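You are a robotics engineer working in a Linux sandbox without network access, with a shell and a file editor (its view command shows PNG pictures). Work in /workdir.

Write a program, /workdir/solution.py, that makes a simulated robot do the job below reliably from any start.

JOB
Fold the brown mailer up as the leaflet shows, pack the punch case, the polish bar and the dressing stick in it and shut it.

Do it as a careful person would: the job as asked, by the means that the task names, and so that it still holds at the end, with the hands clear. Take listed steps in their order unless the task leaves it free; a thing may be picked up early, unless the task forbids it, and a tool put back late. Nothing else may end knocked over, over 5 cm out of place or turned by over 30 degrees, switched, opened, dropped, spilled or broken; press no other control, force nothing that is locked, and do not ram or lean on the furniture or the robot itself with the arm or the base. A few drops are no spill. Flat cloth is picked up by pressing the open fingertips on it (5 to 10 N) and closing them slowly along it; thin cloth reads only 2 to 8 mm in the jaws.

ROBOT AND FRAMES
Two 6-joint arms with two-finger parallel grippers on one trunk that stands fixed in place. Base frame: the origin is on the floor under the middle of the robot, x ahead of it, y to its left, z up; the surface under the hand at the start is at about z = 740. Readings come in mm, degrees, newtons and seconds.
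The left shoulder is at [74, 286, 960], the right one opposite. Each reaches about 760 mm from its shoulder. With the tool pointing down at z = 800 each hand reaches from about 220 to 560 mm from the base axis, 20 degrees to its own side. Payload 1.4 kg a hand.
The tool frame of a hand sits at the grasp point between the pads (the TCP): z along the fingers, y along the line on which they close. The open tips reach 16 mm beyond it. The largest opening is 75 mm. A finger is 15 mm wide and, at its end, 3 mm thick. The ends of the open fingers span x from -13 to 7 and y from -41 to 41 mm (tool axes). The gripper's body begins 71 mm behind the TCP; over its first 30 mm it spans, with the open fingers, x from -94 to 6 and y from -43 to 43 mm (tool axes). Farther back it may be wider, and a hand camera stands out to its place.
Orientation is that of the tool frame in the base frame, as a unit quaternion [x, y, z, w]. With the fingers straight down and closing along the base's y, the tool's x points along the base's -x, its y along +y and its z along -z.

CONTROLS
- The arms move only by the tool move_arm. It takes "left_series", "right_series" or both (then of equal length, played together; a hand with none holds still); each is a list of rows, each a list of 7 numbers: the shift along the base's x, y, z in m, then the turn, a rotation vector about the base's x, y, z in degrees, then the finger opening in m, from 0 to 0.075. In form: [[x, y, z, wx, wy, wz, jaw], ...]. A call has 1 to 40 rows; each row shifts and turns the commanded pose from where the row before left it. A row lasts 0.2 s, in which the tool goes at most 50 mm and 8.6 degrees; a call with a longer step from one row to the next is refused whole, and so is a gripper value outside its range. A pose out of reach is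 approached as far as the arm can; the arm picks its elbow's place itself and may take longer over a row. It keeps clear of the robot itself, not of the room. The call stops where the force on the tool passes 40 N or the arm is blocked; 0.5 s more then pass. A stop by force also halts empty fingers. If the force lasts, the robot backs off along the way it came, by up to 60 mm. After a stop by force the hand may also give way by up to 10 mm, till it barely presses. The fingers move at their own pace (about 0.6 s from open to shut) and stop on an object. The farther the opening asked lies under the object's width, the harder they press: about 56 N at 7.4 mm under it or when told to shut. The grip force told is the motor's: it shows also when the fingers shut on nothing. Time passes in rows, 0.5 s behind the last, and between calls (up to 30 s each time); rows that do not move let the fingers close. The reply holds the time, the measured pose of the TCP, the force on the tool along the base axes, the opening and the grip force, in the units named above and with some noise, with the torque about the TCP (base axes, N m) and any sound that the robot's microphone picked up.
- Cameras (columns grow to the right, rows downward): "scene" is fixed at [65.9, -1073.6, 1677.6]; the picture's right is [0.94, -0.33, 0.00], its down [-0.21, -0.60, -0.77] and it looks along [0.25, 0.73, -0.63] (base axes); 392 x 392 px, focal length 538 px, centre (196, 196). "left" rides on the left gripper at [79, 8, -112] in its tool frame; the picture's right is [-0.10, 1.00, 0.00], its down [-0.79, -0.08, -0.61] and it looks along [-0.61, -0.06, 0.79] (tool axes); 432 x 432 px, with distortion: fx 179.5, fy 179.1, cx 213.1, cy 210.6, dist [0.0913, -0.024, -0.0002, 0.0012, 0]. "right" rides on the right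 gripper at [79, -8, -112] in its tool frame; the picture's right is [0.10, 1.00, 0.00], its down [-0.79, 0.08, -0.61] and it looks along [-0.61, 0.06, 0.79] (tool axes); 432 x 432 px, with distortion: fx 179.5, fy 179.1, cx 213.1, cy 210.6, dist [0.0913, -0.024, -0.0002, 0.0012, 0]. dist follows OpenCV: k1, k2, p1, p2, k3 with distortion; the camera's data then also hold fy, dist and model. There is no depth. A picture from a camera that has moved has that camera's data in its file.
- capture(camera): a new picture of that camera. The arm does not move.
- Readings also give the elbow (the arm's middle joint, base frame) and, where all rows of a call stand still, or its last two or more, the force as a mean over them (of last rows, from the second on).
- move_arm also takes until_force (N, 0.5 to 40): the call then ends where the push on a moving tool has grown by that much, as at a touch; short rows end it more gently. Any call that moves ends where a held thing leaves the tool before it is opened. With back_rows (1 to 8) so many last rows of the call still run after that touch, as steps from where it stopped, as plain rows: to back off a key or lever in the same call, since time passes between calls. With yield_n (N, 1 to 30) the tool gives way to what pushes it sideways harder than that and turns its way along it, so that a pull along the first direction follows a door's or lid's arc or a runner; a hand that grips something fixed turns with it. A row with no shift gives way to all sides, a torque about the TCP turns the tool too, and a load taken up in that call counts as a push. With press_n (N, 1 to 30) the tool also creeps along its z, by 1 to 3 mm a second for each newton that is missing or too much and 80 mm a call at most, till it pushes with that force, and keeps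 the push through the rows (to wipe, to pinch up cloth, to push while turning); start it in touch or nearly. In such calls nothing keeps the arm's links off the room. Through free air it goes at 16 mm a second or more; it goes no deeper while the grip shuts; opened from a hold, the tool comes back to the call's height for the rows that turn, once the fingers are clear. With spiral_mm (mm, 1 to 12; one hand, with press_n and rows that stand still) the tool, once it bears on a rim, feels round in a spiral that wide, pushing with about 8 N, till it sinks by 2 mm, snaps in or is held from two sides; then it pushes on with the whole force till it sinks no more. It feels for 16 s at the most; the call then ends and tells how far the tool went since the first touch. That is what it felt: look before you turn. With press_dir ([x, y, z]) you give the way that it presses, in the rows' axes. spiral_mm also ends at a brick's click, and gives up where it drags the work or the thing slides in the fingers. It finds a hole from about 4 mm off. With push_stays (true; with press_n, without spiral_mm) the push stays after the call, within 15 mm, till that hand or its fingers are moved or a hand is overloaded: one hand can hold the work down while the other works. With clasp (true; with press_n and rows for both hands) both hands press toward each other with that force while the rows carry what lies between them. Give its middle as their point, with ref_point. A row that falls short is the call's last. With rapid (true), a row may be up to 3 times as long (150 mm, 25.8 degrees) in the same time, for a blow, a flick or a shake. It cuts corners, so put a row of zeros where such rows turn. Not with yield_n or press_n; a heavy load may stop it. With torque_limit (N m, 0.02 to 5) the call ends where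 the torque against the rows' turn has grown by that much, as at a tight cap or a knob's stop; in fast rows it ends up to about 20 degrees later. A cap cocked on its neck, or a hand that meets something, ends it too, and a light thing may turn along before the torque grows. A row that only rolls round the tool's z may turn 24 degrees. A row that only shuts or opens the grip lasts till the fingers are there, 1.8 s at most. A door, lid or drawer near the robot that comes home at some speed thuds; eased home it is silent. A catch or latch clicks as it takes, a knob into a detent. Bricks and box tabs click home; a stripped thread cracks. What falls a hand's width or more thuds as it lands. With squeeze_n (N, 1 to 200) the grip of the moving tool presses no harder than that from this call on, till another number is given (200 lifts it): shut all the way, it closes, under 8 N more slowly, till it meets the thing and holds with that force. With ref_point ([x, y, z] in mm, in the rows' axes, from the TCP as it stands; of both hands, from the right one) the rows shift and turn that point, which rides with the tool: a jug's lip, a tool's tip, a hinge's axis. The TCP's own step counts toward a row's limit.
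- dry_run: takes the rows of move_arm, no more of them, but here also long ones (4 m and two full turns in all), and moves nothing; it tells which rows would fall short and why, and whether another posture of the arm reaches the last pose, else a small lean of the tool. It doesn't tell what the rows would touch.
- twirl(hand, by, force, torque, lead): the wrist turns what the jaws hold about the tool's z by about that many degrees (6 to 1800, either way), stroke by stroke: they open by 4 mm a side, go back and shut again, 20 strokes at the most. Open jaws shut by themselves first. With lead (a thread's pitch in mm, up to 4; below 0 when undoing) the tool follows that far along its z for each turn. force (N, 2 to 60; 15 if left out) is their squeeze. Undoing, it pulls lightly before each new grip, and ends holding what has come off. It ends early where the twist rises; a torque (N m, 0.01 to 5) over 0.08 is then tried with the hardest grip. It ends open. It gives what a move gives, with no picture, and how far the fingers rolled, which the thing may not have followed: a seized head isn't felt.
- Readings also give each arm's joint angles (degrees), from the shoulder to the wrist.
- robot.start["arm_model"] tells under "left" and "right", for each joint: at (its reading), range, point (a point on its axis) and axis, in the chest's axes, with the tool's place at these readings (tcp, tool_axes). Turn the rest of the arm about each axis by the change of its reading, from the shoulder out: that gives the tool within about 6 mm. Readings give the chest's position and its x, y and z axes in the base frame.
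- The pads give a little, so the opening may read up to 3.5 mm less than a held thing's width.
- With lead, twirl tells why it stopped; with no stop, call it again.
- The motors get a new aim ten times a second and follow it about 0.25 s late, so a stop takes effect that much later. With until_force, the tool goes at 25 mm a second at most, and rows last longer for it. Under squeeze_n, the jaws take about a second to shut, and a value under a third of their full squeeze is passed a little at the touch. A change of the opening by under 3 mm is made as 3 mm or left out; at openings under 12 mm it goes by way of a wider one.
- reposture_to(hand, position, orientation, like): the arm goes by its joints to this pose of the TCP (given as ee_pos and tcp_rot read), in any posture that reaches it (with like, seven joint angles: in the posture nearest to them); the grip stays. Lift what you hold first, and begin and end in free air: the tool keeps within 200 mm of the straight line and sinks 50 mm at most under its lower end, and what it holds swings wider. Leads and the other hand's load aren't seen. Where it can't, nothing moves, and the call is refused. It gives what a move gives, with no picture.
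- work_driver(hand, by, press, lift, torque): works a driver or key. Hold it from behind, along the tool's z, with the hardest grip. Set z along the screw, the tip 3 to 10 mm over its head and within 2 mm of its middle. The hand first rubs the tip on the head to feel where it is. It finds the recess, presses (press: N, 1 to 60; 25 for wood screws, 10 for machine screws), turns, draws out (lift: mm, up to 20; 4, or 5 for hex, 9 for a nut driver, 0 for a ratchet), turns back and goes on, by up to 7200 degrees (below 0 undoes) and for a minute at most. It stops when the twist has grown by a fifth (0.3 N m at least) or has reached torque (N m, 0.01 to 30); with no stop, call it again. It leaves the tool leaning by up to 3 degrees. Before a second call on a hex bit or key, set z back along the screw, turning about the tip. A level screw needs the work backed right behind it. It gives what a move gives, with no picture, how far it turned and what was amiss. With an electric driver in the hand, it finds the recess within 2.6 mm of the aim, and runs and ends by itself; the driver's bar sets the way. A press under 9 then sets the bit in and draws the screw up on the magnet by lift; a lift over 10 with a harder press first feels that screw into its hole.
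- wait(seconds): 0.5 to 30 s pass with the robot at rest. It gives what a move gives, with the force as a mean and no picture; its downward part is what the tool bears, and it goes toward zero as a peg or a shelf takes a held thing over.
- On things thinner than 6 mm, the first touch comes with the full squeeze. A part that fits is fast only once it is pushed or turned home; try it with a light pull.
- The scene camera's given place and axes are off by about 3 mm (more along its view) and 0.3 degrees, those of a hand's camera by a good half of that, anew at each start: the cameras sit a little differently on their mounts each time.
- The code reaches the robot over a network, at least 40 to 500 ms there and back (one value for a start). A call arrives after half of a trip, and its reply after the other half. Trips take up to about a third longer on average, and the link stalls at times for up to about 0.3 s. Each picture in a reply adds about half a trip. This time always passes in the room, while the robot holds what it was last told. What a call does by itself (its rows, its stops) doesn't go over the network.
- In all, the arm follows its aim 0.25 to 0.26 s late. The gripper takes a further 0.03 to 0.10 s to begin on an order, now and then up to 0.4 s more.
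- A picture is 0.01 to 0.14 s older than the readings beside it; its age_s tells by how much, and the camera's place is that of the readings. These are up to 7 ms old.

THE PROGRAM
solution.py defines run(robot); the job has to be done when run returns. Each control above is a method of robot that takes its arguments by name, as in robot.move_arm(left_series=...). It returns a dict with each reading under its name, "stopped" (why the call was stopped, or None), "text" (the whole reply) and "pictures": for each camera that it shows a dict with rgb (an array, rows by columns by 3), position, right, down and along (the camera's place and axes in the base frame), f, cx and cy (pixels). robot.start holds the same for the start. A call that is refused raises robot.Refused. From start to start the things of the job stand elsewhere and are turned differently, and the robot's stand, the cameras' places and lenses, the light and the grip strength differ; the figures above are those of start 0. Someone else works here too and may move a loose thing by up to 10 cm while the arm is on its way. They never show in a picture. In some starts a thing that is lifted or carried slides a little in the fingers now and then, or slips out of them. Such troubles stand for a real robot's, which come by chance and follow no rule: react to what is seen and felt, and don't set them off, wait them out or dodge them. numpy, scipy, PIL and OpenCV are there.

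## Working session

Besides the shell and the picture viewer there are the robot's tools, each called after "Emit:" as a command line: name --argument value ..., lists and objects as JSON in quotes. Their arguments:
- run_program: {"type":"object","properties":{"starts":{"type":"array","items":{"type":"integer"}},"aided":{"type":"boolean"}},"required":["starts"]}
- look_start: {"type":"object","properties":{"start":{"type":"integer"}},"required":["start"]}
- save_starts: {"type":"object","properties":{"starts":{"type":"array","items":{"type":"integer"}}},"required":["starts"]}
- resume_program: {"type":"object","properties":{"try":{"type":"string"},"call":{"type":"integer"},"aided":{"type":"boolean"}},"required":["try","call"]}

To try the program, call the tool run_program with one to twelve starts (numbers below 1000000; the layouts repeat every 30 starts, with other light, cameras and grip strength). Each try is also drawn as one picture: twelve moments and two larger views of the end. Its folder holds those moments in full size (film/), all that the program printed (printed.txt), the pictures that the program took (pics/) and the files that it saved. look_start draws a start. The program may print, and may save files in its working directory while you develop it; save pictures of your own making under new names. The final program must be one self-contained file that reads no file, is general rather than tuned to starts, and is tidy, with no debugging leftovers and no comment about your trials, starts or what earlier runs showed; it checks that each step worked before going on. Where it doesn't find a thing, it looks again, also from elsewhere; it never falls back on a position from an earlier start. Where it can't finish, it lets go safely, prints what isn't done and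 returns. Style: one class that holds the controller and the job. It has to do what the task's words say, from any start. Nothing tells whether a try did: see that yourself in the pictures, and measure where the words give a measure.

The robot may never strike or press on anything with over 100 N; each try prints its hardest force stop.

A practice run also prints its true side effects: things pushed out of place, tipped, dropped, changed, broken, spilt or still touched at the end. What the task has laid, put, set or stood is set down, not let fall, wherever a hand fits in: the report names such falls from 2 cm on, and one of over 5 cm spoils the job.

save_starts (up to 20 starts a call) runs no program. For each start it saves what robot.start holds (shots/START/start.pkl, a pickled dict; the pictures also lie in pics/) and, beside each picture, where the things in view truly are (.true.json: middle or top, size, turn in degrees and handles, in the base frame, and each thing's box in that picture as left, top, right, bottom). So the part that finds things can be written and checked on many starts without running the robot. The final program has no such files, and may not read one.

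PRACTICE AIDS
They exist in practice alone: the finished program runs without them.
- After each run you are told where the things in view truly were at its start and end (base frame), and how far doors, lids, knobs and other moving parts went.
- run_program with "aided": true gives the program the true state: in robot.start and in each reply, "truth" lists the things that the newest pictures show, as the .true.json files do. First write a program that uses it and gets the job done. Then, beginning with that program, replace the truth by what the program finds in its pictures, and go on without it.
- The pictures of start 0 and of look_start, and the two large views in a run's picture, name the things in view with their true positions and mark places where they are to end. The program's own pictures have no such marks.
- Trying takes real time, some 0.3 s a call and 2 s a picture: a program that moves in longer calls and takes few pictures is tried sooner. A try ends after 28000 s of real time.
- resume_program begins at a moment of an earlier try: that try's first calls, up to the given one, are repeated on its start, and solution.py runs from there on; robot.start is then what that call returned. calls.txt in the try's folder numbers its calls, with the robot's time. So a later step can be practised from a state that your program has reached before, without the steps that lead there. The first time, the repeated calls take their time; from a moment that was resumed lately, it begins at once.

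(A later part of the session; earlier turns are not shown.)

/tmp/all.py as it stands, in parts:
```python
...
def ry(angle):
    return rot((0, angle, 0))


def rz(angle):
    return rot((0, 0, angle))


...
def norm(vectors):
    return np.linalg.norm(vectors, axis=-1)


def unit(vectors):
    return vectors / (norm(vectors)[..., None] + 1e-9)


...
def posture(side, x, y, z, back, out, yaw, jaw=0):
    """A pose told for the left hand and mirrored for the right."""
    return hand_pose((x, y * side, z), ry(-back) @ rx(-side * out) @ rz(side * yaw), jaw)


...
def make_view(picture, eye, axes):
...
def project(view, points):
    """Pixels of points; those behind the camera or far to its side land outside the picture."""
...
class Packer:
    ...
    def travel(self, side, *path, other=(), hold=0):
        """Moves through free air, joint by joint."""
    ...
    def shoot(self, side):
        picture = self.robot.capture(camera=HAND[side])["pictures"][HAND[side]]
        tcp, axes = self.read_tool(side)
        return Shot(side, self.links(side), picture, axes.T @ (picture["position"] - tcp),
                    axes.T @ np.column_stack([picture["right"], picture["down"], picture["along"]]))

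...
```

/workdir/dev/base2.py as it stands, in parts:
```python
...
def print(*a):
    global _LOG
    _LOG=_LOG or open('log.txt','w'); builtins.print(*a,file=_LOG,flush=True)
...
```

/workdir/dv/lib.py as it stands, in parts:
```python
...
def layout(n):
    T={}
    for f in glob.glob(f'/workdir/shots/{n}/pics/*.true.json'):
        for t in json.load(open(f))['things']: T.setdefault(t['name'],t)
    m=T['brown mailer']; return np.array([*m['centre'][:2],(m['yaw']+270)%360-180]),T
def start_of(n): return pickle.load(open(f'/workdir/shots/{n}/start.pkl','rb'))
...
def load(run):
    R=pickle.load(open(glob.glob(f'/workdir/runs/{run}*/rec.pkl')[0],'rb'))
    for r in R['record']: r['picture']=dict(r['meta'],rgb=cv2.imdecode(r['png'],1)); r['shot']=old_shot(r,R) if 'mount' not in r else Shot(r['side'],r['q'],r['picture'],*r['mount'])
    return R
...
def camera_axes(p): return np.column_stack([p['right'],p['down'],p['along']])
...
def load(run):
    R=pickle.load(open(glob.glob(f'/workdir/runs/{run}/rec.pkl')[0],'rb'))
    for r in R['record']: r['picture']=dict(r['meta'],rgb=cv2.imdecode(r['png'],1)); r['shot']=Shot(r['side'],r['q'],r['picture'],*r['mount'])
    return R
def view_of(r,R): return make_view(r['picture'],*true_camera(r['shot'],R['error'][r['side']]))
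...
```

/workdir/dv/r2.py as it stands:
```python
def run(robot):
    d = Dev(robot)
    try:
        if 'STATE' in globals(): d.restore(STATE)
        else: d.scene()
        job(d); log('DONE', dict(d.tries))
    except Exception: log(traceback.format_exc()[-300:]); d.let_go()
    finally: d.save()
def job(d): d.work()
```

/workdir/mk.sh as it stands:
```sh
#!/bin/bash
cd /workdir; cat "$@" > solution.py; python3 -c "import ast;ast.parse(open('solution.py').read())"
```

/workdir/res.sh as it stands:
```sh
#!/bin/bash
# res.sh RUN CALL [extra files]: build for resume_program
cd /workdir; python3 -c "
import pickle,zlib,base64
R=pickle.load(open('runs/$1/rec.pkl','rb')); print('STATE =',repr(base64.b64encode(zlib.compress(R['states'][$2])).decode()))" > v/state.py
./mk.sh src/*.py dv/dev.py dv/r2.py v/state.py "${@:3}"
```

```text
truly, at the start (base frame, mm): brown mailer middle [328.0, -41.0, 741.0], turned -89.0 degrees; punch case middle [639.0, 319.0, 748.0], turned 112.0 degrees; brown mailer inside top [332.0, -41.0, 743.0], turned -89.0 degrees; polish bar middle [652.0, -299.0, 748.0], turned 100.0 degrees; dressing stick middle [476.0, -246.0, 748.0], turned -56.0 degrees; brown mailer left outer wall middle [325.0, 94.0, 741.0], turned to -0.0 degrees (shut 90.0, open 0.0); brown mailer right wall top middle [332.0, -216.0, 741.0], turned to 0.0 degrees (shut 90.0, open 0.0); brown mailer left wall top middle [325.0, 134.0, 741.0], turned to 0.0 degrees (shut 90.0, open 0.0); brown mailer right outer wall middle [331.0, -176.0, 741.0], turned to -0.0 degrees (shut 90.0, open 0.0); brown mailer right inner wall middle [332.0, -255.0, 741.0], turned to 0.0 degrees (shut 90.0, open 0.0); brown mailer left inner wall middle [324.0, 173.0, 741.0], turned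 to 0.0 degrees (shut 90.0, open 0.0); brown mailer left front ear middle [232.0, 78.0, 741.0], turned to -0.0 degrees (shut 90.0, open 0.0); brown mailer left back ear middle [420.0, 82.0, 741.0], turned to 0.0 degrees (shut 90.0, open 0.0); brown mailer right back ear middle [425.0, -161.0, 741.0], turned to 0.0 degrees (shut 90.0, open 0.0); brown mailer right front ear middle [236.0, -164.0, 741.0], turned to -0.0 degrees (shut 90.0, open 0.0); brown mailer front wall middle [233.0, -43.0, 741.0], turned to -0.0 degrees (shut 90.0, open 0.0)
truly, at the end (base frame, mm): brown mailer right wall top middle [399.0, -93.0, 815.0], turned to 87.4 degrees (shut 90.0, open 0.0); brown mailer left wall top middle [397.0, 98.0, 815.0], turned to 89.6 degrees (shut 90.0, open 0.0); brown mailer right outer wall middle [399.0, -96.0, 778.0], turned to 89.6 degrees (shut 90.0, open 0.0); brown mailer right lid wing middle [400.0, -85.0, 785.0], turned to 89.7 degrees (shut 90.0, open 0.0); brown mailer right inner wall middle [399.0, -89.0, 779.0], turned to 92.0 degrees (shut 90.0, open 0.0); brown mailer left outer wall middle [397.0, 101.0, 778.0], turned to 89.6 degrees (shut 90.0, open 0.0); brown mailer left lid wing middle [399.0, 90.0, 785.0], turned to 89.2 degrees (shut 90.0, open 0.0); brown mailer left inner wall middle [397.0, 94.0, 779.0], turned to 89.9 degrees (shut 90.0, open 0.0); brown mailer lid middle [398.0, 3.0, 812.0], turned to 91.3 degrees (shut 90.0, open 0.0); brown mailer front wall middle [339.0, 2.0, 778.0], turned to 89.3 degrees (shut 90.0, open 0.0); brown mailer tuck flap middle [342.0, 2.0, 777.0], turned to 88.4 degrees (shut 90.0, open 0.0); brown mailer back wall middle [456.0, 3.0, 778.0], turned to 91.0 degrees (shut 90.0, open 0.0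); scrap tray middle [445.0, -470.0, 755.0], turned -88.0 degrees
truly, parts that move: brown mailer left outer wall turns from 90 (shut) to 0 (open) degrees: -0 at the start, -0.2 to 90.1 on the way, 89.6 at the end; brown mailer right wall top turns from 90 (shut) to 0 (open) degrees: 0 at the start, -1.6 to 90.8 on the way, 87.4 at the end; brown mailer left wall top turns from 90 (shut) to 0 (open) degrees: 0 at the start, -1.3 to 90.7 on the way, 89.6 at the end; brown mailer right outer wall turns from 90 (shut) to 0 (open) degrees: -0 at the start, -0.1 to 90.3 on the way, 89.6 at the end; brown mailer right inner wall turns from 90 (shut) to 0 (open) degrees: 0 at the start, 0 to 111.8 on the way, 92 at the end; brown mailer left inner wall turns from 90 (shut) to 0 (open) degrees: 0 at the start, 0 to 107.3 on the way, 89.9 at the end; brown mailer left front ear turns from 90 (shut) to 0 (open) degrees: -0 at the start, -20.5 to 164.7 on the way, 89.5 at the end; brown mailer left back ear turns from 90 (shut) to 0 (open) degrees: 0 at the start, -36 to 164.4 on the way, 89.5 at the end

start 79: the program ran to its end; ended at 1247 s after 598 calls; force stops 0; side effects: none; picture: runs/123_start79/film.png
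truly, at the start (base frame, mm): brown mailer middle [307.0, 64.0, 741.0], turned -106.0 degrees; punch case middle [495.0, 399.0, 748.0], turned -177.0 degrees; brown mailer inside top [311.0, 63.0, 743.0], turned -106.0 degrees; polish bar middle [509.0, -232.0, 748.0], turned 3.0 degrees; dressing stick middle [550.0, -365.0, 748.0], turned 161.0 degrees; new grindstone middle [415.0, -660.0, 821.0], turned -90.0 degrees; scrap tray middle [395.0, -470.0, 755.0], turned -88.0 degrees; brown mailer left outer wall middle [344.0, 194.0, 741.0], turned to -0.0 degrees (shut 90.0, open 0.0); brown mailer left front ear middle [250.0, 206.0, 741.0], turned to -0.0 degrees (shut 90.0, open 0.0); brown mailer front wall middle [216.0, 90.0, 741.0], turned to -0.0 degrees (shut 90.0, open 0.0); brown mailer left wall top middle [355.0, 232.0, 741.0], turned to 0.0 degrees (shut 90.0, open 0.0); brown mailer left back ear middle [431.0, 155.0, 741.0], turned to 0.0 degrees (shut 90.0, open 0.0); brown mailer back wall middle [399.0, 38.0, 741.0], turned to -0.0 degrees (shut 90.0, open 0.0); brown mailer left inner wall middle [365.0, 270.0, 741.0], turned to 0.0 degrees (shut 90.0, open 0.0); brown mailer right front ear middle [184.0, -27.0, 741.0], turned to -0.0 degrees (shut 90.0, open 0.0); brown mailer right outer wall middle [271.0, -66.0, 741.0], turned to -0.0 degrees (shut 90.0, open 0.0)
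truly, at the end (base frame, mm): brown mailer left wall top middle [378.0, 95.0, 815.0], turned to 89.9 degrees (shut 90.0, open 0.0); brown mailer right wall top middle [380.0, -96.0, 815.0], turned to 89.8 degrees (shut 90.0, open 0.0); brown mailer left outer wall middle [378.0, 98.0, 778.0], turned to 89.6 degrees (shut 90.0, open 0.0); brown mailer left lid wing middle [380.0, 87.0, 785.0], turned to 90.2 degrees (shut 90.0, open 0.0); brown mailer right outer wall middle [380.0, -99.0, 778.0], turned to 89.6 degrees (shut 90.0, open 0.0); brown mailer right lid wing middle [382.0, -87.0, 785.0], turned to 90.4 degrees (shut 90.0, open 0.0); brown mailer left inner wall middle [378.0, 91.0, 779.0], turned to 89.6 degrees (shut 90.0, open 0.0); brown mailer right inner wall middle [380.0, -92.0, 779.0], turned to 89.7 degrees (shut 90.0, open 0.0); brown mailer lid middle [379.0, 0.0, 812.0], turned to 91.3 degrees (shut 90.0, open 0.0); brown mailer front wall middle [320.0, -1.0, 778.0], turned to 89.3 degrees (shut 90.0, open 0.0); brown mailer tuck flap middle [323.0, -1.0, 777.0], turned to 88.4 degrees (shut 90.0, open 0.0); brown mailer back wall middle [437.0, 0.0, 778.0], turned to 91.0 degrees (shut 90.0, open 0.0); scrap tray middle [395.0, -470.0, 755.0], turned -88.0 degrees; leaflet middle [787.0, 117.0, 873.0], turned -90.0 degrees
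truly, parts that move: brown mailer left outer wall turns from 90 (shut) to 0 (open) degrees: -0 at the start, -0.1 to 90.3 on the way, 89.6 at the end; brown mailer left front ear turns from 90 (shut) to 0 (open) degrees: -0 at the start, -23.4 to 164 on the way, 89.5 at the end; brown mailer front wall turns from 90 (shut) to 0 (open) degrees: -0 at the start, -0 to 148 on the way, 89.3 at the end; brown mailer left wall top turns from 90 (shut) to 0 (open) degrees: 0 at the start, -1.4 to 90.3 on the way, 89.9 at the end; brown mailer left back ear turns from 90 (shut) to 0 (open) degrees: 0 at the start, -26.4 to 169.8 on the way, 89.5 at the end; brown mailer back wall turns from 90 (shut) to 0 (open) degrees: -0 at the start, -0.1 to 148.4 on the way, 91 at the end; brown mailer left inner wall turns from 90 (shut) to 0 (open) degrees: 0 at the start, 0 to 102.8 on the way, 89.6 at the end; brown mailer right front ear turns from 90 (shut) to 0 (open) degrees: -0 at the start, -23.4 to 166.4 on the way, 89.5 at the end
```

```bash
cd /workdir; ./sm.sh 123 x | sed -E 's/\{[^}]*\}//g'
```

```text
123_start66 s:pu@47 s:po@69 >CF@91 >CF@107 CF@123 RF@141 >RB@165 RB@181 >PF@204 >RB@220 RB@236 >EL@262 EL@278 ER@303 CL@332 CR@350 SQ@369 WR@387 WL@425 SEAT@461 p:pu@483 p:po@510 p:dr@537 GL@564 GR@585 T@605 LID@629 None@651  Trouble as I raise the back wall: the arm was stopped: stopped in row 1 (right hand): the force on the tool passed its limit at 40 N (the readings are from after the stop); the commanded pose is now the measured one
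123_start68 s:po@47 s:dr@71 >CF@93 >CF@109 >CF@125 CF@141 RF@159 >RB@183 RB@199 >EL@226 EL@242 ER@269 CL@295 CR@313 SQ@331 WR@349 WL@396 SEAT@432 p:pu@453 p:po@480 p:dr@506 GL@536 GR@558 T@581 LID@604 None@626  
123_start69 s:po@47 s:dr@69 >CF@93 >CF@109 CF@125 RF@145 >RB@169 RB@185 >EL@211 EL@227 ER@255 CL@283 CR@303 SQ@321 WR@339 WL@378 SEAT@414 p:pu@437 p:po@466 p:dr@491 GL@516 GR@540 T@562 LID@586 None@609  
123_start70 s:pu@47 s:dr@69 >CF@92 >CF@108 CF@124 RF@142 >RB@166 RB@182 >EL@207 EL@223 ER@248 CL@274 CR@292 SQ@310 WR@328 WL@367 SEAT@403 p:pu@425 p:po@454 p:dr@480 GL@506 GR@526 T@548 LID@570 None@593  
123_start72 s:pu@47 s:po@71 s:po@89 s:dr@111 >CF@134 >CF@150 CF@166 RF@185 >RB@209 RB@225 >EL@250 EL@266 ER@293 CL@320 CR@341 SQ@360 WR@378 WL@417 SEAT@453 p:pu@475 p:po@505 p:dr@534 GL@559 GR@580 T@601 LID@625 None@647  
123_start74 s:po@47 s:pu@71 s:dr@96 >CF@117 CF@133 RF@151 >RB@176 RB@192 >EL@217 EL@233 ER@261 SB@286 CL@304 CR@323 SQ@341 WR@359 WL@398 SEAT@435 p:pu@457 p:po@486 p:dr@514 GL@542 GR@562 T@584 LID@611 None@635  
123_start75 s:po@47 s:po@68 s:dr@92 >CF@116 >CF@132 CF@148 RF@167 >RB@192 RB@208 RB@225 >EL@250 EL@266 ER@293 SB@322 CL@340 CR@358 SQ@379 WR@397 WL@436 SEAT@472 p:pu@495 p:po@524 p:dr@551 GL@578 GR@599 T@621 LID@647 None@670  
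123_start76 s:pu@47 s:po@66 s:dr@88 >CF@113 >CF@129 CF@145 RF@163 >RB@187 RB@203 >EL@230 EL@246 ER@271 CL@298 CR@316 SQ@335 WR@353 WL@392 SEAT@428 p:pu@450 p:po@476 p:dr@504 GL@532 GR@555 T@578 LID@601 None@624  
123_start79 s:po@47 s:dr@70 >CF@89 CF@105 RF@123 >RB@147 RB@163 >EL@188 EL@204 SB@230 ER@248 CL@276 CR@296 SQ@316 WR@334 WL@373 SEAT@409 p:pu@430 p:po@456 p:dr@482 GL@510 GR@530 T@552 LID@574 None@598  
123_start90 s:pu@47 s:po@70 s:dr@96 >CF@116 CF@132 RF@150 >RB@174 RB@190 >EL@215 EL@231 ER@257 CL@283 CR@303 SQ@322 WR@340 WL@379 SEAT@415 p:pu@437 p:po@464 p:dr@491 GL@516 GR@536 T@559 LID@581 None@604  
```

```bash
cd /workdir && ls; ls v | tr '\n' ' '; ls -la *.png v/*.png 2>/dev/null | head -20; python3 - <<'EOF'
import pickle,glob,numpy as np
np.set_printoptions(precision=0,suppress=True,linewidth=200)
for d in sorted(glob.glob('runs/123_*')):
    R=pickle.load(open(d+'/rec.pkl','rb')); n,pl,an,pk=pickle.loads(R['states'][max(R['states'])])[1]
    print(d[-7:],pl,*[np.r_[p[:2]-pl[:2],p[2:]] for p in pk.values()], {k:round(v) for k,v in an.items() if abs(v-90)>2.5})
EOF
```

```text
bak
dev
dv
kin0.py
lc.sh
lc2.sh
lg.sh
mk.sh
mont.py
mv.sh
pics
res.sh
runs
shots
sm.sh
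solution.py
src
start0
v
a.png all0.png all1.png ang.py b.png bs.py c.png c.py cal.pkl cal072.pkl cal1.pkl calord.py calsel.pkl calsel.py carry.py clr.py col.py ev.py fb.py fl.py fp.py fp2.py hold.py items.py j.py j2.py j3.py lag.py lag2.py lead.py m1.txt m2.txt ml.py moved.py o1.txt o2.txt orth.py os.py p.py pl.py pst.py s0_left.png s0_right.png s0_scene.png show.png show.py slides.py sp.py st.py state.py sub.py t.py t1.py t10.py t11.py t12.py t13.py t14.py t2.py t3.py t4.pkl t4.py t5.py t6.py t7.py t8.py t9.py tk.py trk.py yaw.py -rw-r--r-- 1 agent agent  682540 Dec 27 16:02 v/a.png
-rw-r--r-- 1 agent agent 3921164 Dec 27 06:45 v/all0.png
-rw-r--r-- 1 agent agent 3918883 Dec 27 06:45 v/all1.png
-rw-r--r-- 1 agent agent  539647 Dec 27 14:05 v/b.png
-rw-r--r-- 1 agent agent  640831 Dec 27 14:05 v/c.png
-rw-r--r-- 1 agent agent  974680 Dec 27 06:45 v/s0_left.png
-rw-r--r-- 1 agent agent 1323789 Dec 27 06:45 v/s0_right.png
-rw-r--r-- 1 agent agent 1326830 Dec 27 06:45 v/s0_scene.png
-rw-r--r-- 1 agent agent  498000 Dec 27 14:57 v/show.png
start66 [394.  -3.   1.] [  9.  -1. 751.  92.   0.] [ 10.   4. 768.  91.   0.] [ 11.   4. 785. -89.   0.] {}
start68 [375.  -2.  -1.] [ 13.  -3. 751.  89.   0.] [  7.   1. 768.  90.   0.] [  9.   1. 785. -91.   0.] {}
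start69 [381.  -5.  -1.] [ 11.  -2. 751.  88.   0.] [  9.   1. 768. -89.   0.] [  9.   3. 785.  90.   0.] {}
start70 [385.  -8.   1.] [ 10.  -2. 751.  90.   0.] [  8.   4. 768. -89.   0.] [  9.   2. 785.  91.   0.] {}
start72 [375.   7.   0.] [ 14.  -6. 751. -89.   0.] [  8.   0. 768.  91.   0.] [ 10.   2. 785.  89.   0.] {}
start74 [394.   3.   1.] [ 13.  -2. 751.  91.   0.] [  9.   4. 768.  91.   0.] [  9.   4. 785.  91.   0.] {}
start75 [385.   0.   1.] [ 14.  -7. 751.  91.   0.] [ 12.   3. 768. -90.   0.] [  9.   5. 785. -90.   0.] {}
start76 [398.   3.   0.] [ 11.  -1. 751.  92.   0.] [ 12.   4. 768.  89.   0.] [ 10.   3. 785.  90.   0.] {('top', -1): 87}
start79 [379.   0.   1.] [ 10.  -3. 751.  91.   0.] [  8.   4. 768.  89.   0.] [  9.   8. 785. -89.   0.] {}
start90 [384.  -2.  -1.] [ 15.  -3. 751. -92.   0.] [ 11.   1. 768.  88.   0.] [ 10.   2. 785.  90.   0.] {}
```

```bash
cd /workdir; python3 - <<'EOF'
exec(open('/workdir/dv/lib.py').read())
# straighten the leaflet from the best hand picture
best=[]
for run in ('123_start70','123_start72','123_start68'):
    R=load(run); T=layout(int(run[-2:])%30)[1]; L=T['leaflet']; c=np.array(L['centre'],float)
    for r in R['record']:
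        v=view_of(r,R); px=project(v,c[None])[0]; d=norm(c-v.eye)
        if 90<px[0]<340 and 60<px[1]<170: best.append((d,run,r['n'],px))
best.sort(key=lambda b:b[0]); print(best[:5], L)
EOF
```

```text
  File "<stdin>", line 5, in <module>
KeyError: 'leaflet'
```

```bash
cd /workdir && python3 - <<'EOF'
exec(open('/workdir/dv/lib.py').read())
best=[]
for run,c,yaw in (('123_start70',(741,31,873),-92),('123_start72',(735,1,873),-94),('123_start68',(744,58,873),-90)):
    R=load(run); c=np.array(c,float)
    for r in R['record'][:60]:
        v=view_of(r,R); px=project(v,c[None])[0]; d=norm(c-v.eye)
        if 20<px[0]<410 and 20<px[1]<410: best.append((d,run,r['n'],px,v))
best.sort(key=lambda b:b[0]); print([(round(b[0]),)+b[1:4] for b in best[:6]])
s=cv2.imread('runs/123_start90/film/00_0s.png'); print(s.shape)
ims=[cv2.resize(s[50:250,0:200],(600,600),interpolation=cv2.INTER_CUBIC)]
for b in best[:1]:
    x,y=b[3].astype(int); im=cv2.copyMakeBorder(b[4].picture['rgb'],150,150,150,150,0)[y+30:y+270,x+30:x+270,::-1]; ims.append(cv2.resize(im,(600,600),interpolation=cv2.INTER_CUBIC))
cv2.imwrite('/tmp/a.png',np.hstack(ims))
EOF
```

```text
[(396, '123_start68', 39, array([364.8, 381.2])), (414, '123_start72', 39, array([323. , 365.8])), (419, '123_start72', 40, array([ 92.1, 398.1])), (419, '123_start70', 39, array([333. , 401.6])), (421, '123_start72', 124, array([310.4, 285.2])), (451, '123_start72', 113, array([389.6, 373.7]))]
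(400, 640, 3)
```

View /tmp/a.png

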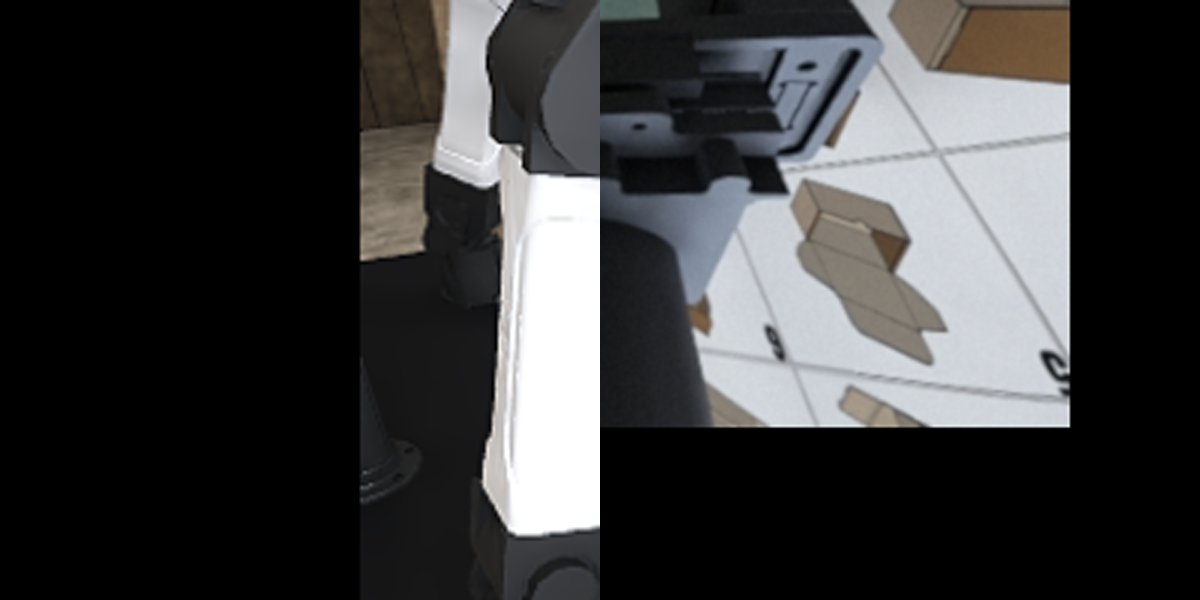

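```bash
cd /workdir && python3 - <<'EOF'
exec(open('/workdir/dv/lib.py').read())
best=[]
for n in range(30):
    T=layout(n)[1]
    if 'leaflet' not in T: continue
    S=start_of(n); L=T['leaflet']; c=np.array(L['centre'],float)
    p=S['pictures']['scene']; v=make_view(p,np.array(p['position']),camera_axes(p))
    nrm=rz(L['yaw']+90)@ry(28)@np.array([-1.,0,0]); d=v.eye-c
    px=project(v,c[None])[0]
    if (px>60).all() and (px<330).all(): best.append((unit(d)@nrm*(p['f']/norm(d))**2,n,v,L))
best.sort(key=lambda b:-b[0]); ims=[]
for _,n,v,L in best[:2]:
    print(n,L)
    F=rz(L['yaw']+90)@ry(28); u,w=np.meshgrid(np.linspace(210,-210,700),np.linspace(190,-190,640))
    P=np.array(L['centre'])+u[...,None]*F[:,1]+w[...,None]*F[:,2]
    ims.append(cv2.remap(v.picture['rgb'],project(v,P).astype(np.float32),None,cv2.INTER_CUBIC))
cv2.imwrite('/tmp/a.png',np.hstack(ims)[...,::-1])
EOF
```

```text
Traceback (most recent call last):
  File "<stdin>", line 17, in <module>
ValueError: need at least one array to concatenate
```

View /tmp/a.png

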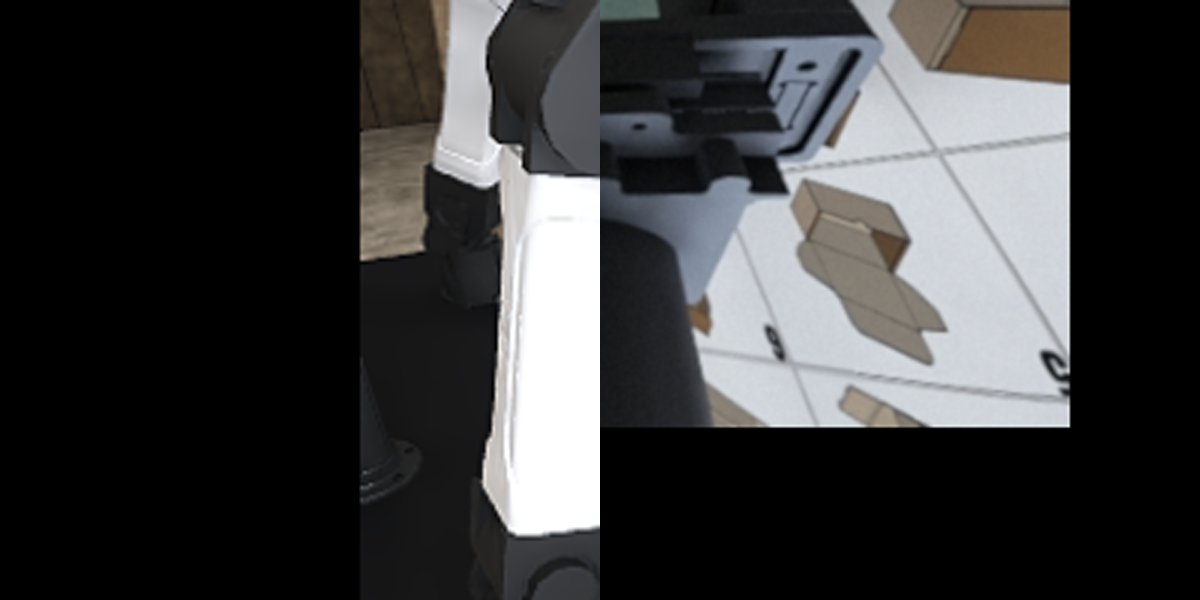

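```bash
cd /workdir && cat > v/j4.py <<'EOF'
def job(d):
    d.travel(1, posture(1, 480, 130, 960, 75, 0, -20, 75), hold=2)
    cv2.imwrite('leaf.png', d.shoot(1).picture['rgb'][..., ::-1])
    d.travel(1, posture(1, 520, 80, 930, 90, 0, 0, 75), hold=2)
    cv2.imwrite('leaf2.png', d.shoot(1).picture['rgb'][..., ::-1])
EOF
./res.sh 123_start70 47 v/j4.py
```

```text
(no output)
```

Emit:
resume_program --try "runs/123_start70" --call 47 --aided true

```text
start 70: the program ran to its end; ended at 81 s after 4 calls; force stops 0; side effects: none; picture: runs/124_start70/film.png
truly, at the start (base frame, mm): brown mailer middle [312.0, -49.0, 741.0], turned -79.0 degrees; punch case middle [455.0, 396.0, 748.0], turned -89.0 degrees; brown mailer inside top [316.0, -48.0, 743.0], turned -79.0 degrees; polish bar middle [376.0, -361.0, 748.0], turned 173.0 degrees; dressing stick middle [474.0, -239.0, 748.0], turned 98.0 degrees; brown mailer left outer wall middle [287.0, 84.0, 741.0], turned to -0.0 degrees (shut 90.0, open 0.0); brown mailer left back ear middle [382.0, 88.0, 741.0], turned to 0.0 degrees (shut 90.0, open 0.0); brown mailer left wall top middle [279.0, 123.0, 741.0], turned to 0.0 degrees (shut 90.0, open 0.0); brown mailer left inner wall middle [272.0, 162.0, 741.0], turned to 0.0 degrees (shut 90.0, open 0.0); brown mailer back wall middle [406.0, -31.0, 741.0], turned to -0.0 degrees (shut 90.0, open 0.0); brown mailer left front ear middle [197.0, 53.0, 741.0], turned to -0.0 degrees (shut 90.0, open 0.0); brown mailer left lid wing middle [477.0, 99.0, 741.0], turned to 0.0 degrees (shut 90.0, open 0.0); brown mailer right wall top middle [344.0, -220.0, 741.0], turned to 0.0 degrees (shut 90.0, open 0.0); brown mailer right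 inner wall middle [351.0, -259.0, 741.0], turned to 0.0 degrees (shut 90.0, open 0.0); brown mailer right outer wall middle [336.0, -181.0, 741.0], turned to -0.0 degrees (shut 90.0, open 0.0); brown mailer front wall middle [218.0, -66.0, 741.0], turned to -0.0 degrees (shut 90.0, open 0.0)
truly, at the end (base frame, mm): brown mailer middle [312.0, -49.0, 741.0], turned -79.0 degrees; punch case middle [455.0, 396.0, 748.0], turned -89.0 degrees; brown mailer inside top [316.0, -48.0, 743.0], turned -79.0 degrees; polish bar middle [376.0, -361.0, 748.0], turned 173.0 degrees; dressing stick middle [474.0, -239.0, 748.0], turned 98.0 degrees; brown mailer right back ear middle [426.0, -151.0, 741.0], turned to 0.0 degrees (shut 90.0, open 0.0); brown mailer right lid wing middle [519.0, -126.0, 741.0], turned to 0.0 degrees (shut 90.0, open 0.0); brown mailer left lid wing middle [477.0, 99.0, 741.0], turned to 0.0 degrees (shut 90.0, open 0.0); brown mailer right inner wall middle [351.0, -259.0, 741.0], turned to 0.0 degrees (shut 90.0, open 0.0); brown mailer right wall top middle [344.0, -220.0, 741.0], turned to 0.0 degrees (shut 90.0, open 0.0); brown mailer lid middle [498.0, -14.0, 741.0], turned to -0.0 degrees (shut 90.0, open 0.0); brown mailer right outer wall middle [336.0, -181.0, 741.0], turned to -0.0 degrees (shut 90.0, open 0.0); brown mailer tuck flap middle [586.0, 3.0, 741.0], turned to -0.0 degrees (shut 90.0, open 0.0); brown mailer left back ear middle [382.0, 88.0, 741.0], turned to 0.0 degrees (shut 90.0, open 0.0); brown mailer back wall middle [406.0, -31.0, 741.0], turned to -0.0 degrees (shut 90.0, open 0.0); leaflet middle [738.0, 32.0, 873.0], turned -92.0 degrees
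truly, parts that move: brown mailer left outer wall turns from 90 (shut) to 0 (open) degrees: -0 at the start, -0 to -0 on the way, -0 at the end; brown mailer left back ear turns from 90 (shut) to 0 (open) degrees: 0 at the start, 0 to 0 on the way, 0 at the end; brown mailer left wall top turns from 90 (shut) to 0 (open) degrees: 0 at the start, 0 to 0 on the way, 0 at the end; brown mailer left inner wall turns from 90 (shut) to 0 (open) degrees: 0 at the start, 0 to 0 on the way, 0 at the end; brown mailer back wall turns from 90 (shut) to 0 (open) degrees: -0 at the start, -0 to -0 on the way, -0 at the end; brown mailer left front ear turns from 90 (shut) to 0 (open) degrees: -0 at the start, -0 to -0 on the way, -0 at the end; brown mailer left lid wing turns from 90 (shut) to 0 (open) degrees: 0 at the start, 0 to 0 on the way, 0 at the end; brown mailer right wall top turns from 90 (shut) to 0 (open) degrees: 0 at the start, 0 to 0 on the way, 0 at the end
```

```bash
cd /workdir && python3 -c "
import cv2,numpy as np
a=[cv2.resize(cv2.imread('runs/124_start70/'+f)[::-1,::-1],None,fx=2,fy=2,interpolation=cv2.INTER_CUBIC) for f in ('leaf.png','leaf2.png')]
cv2.imwrite('/tmp/a.png',np.hstack(a))"
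```

```text
(no output)
```

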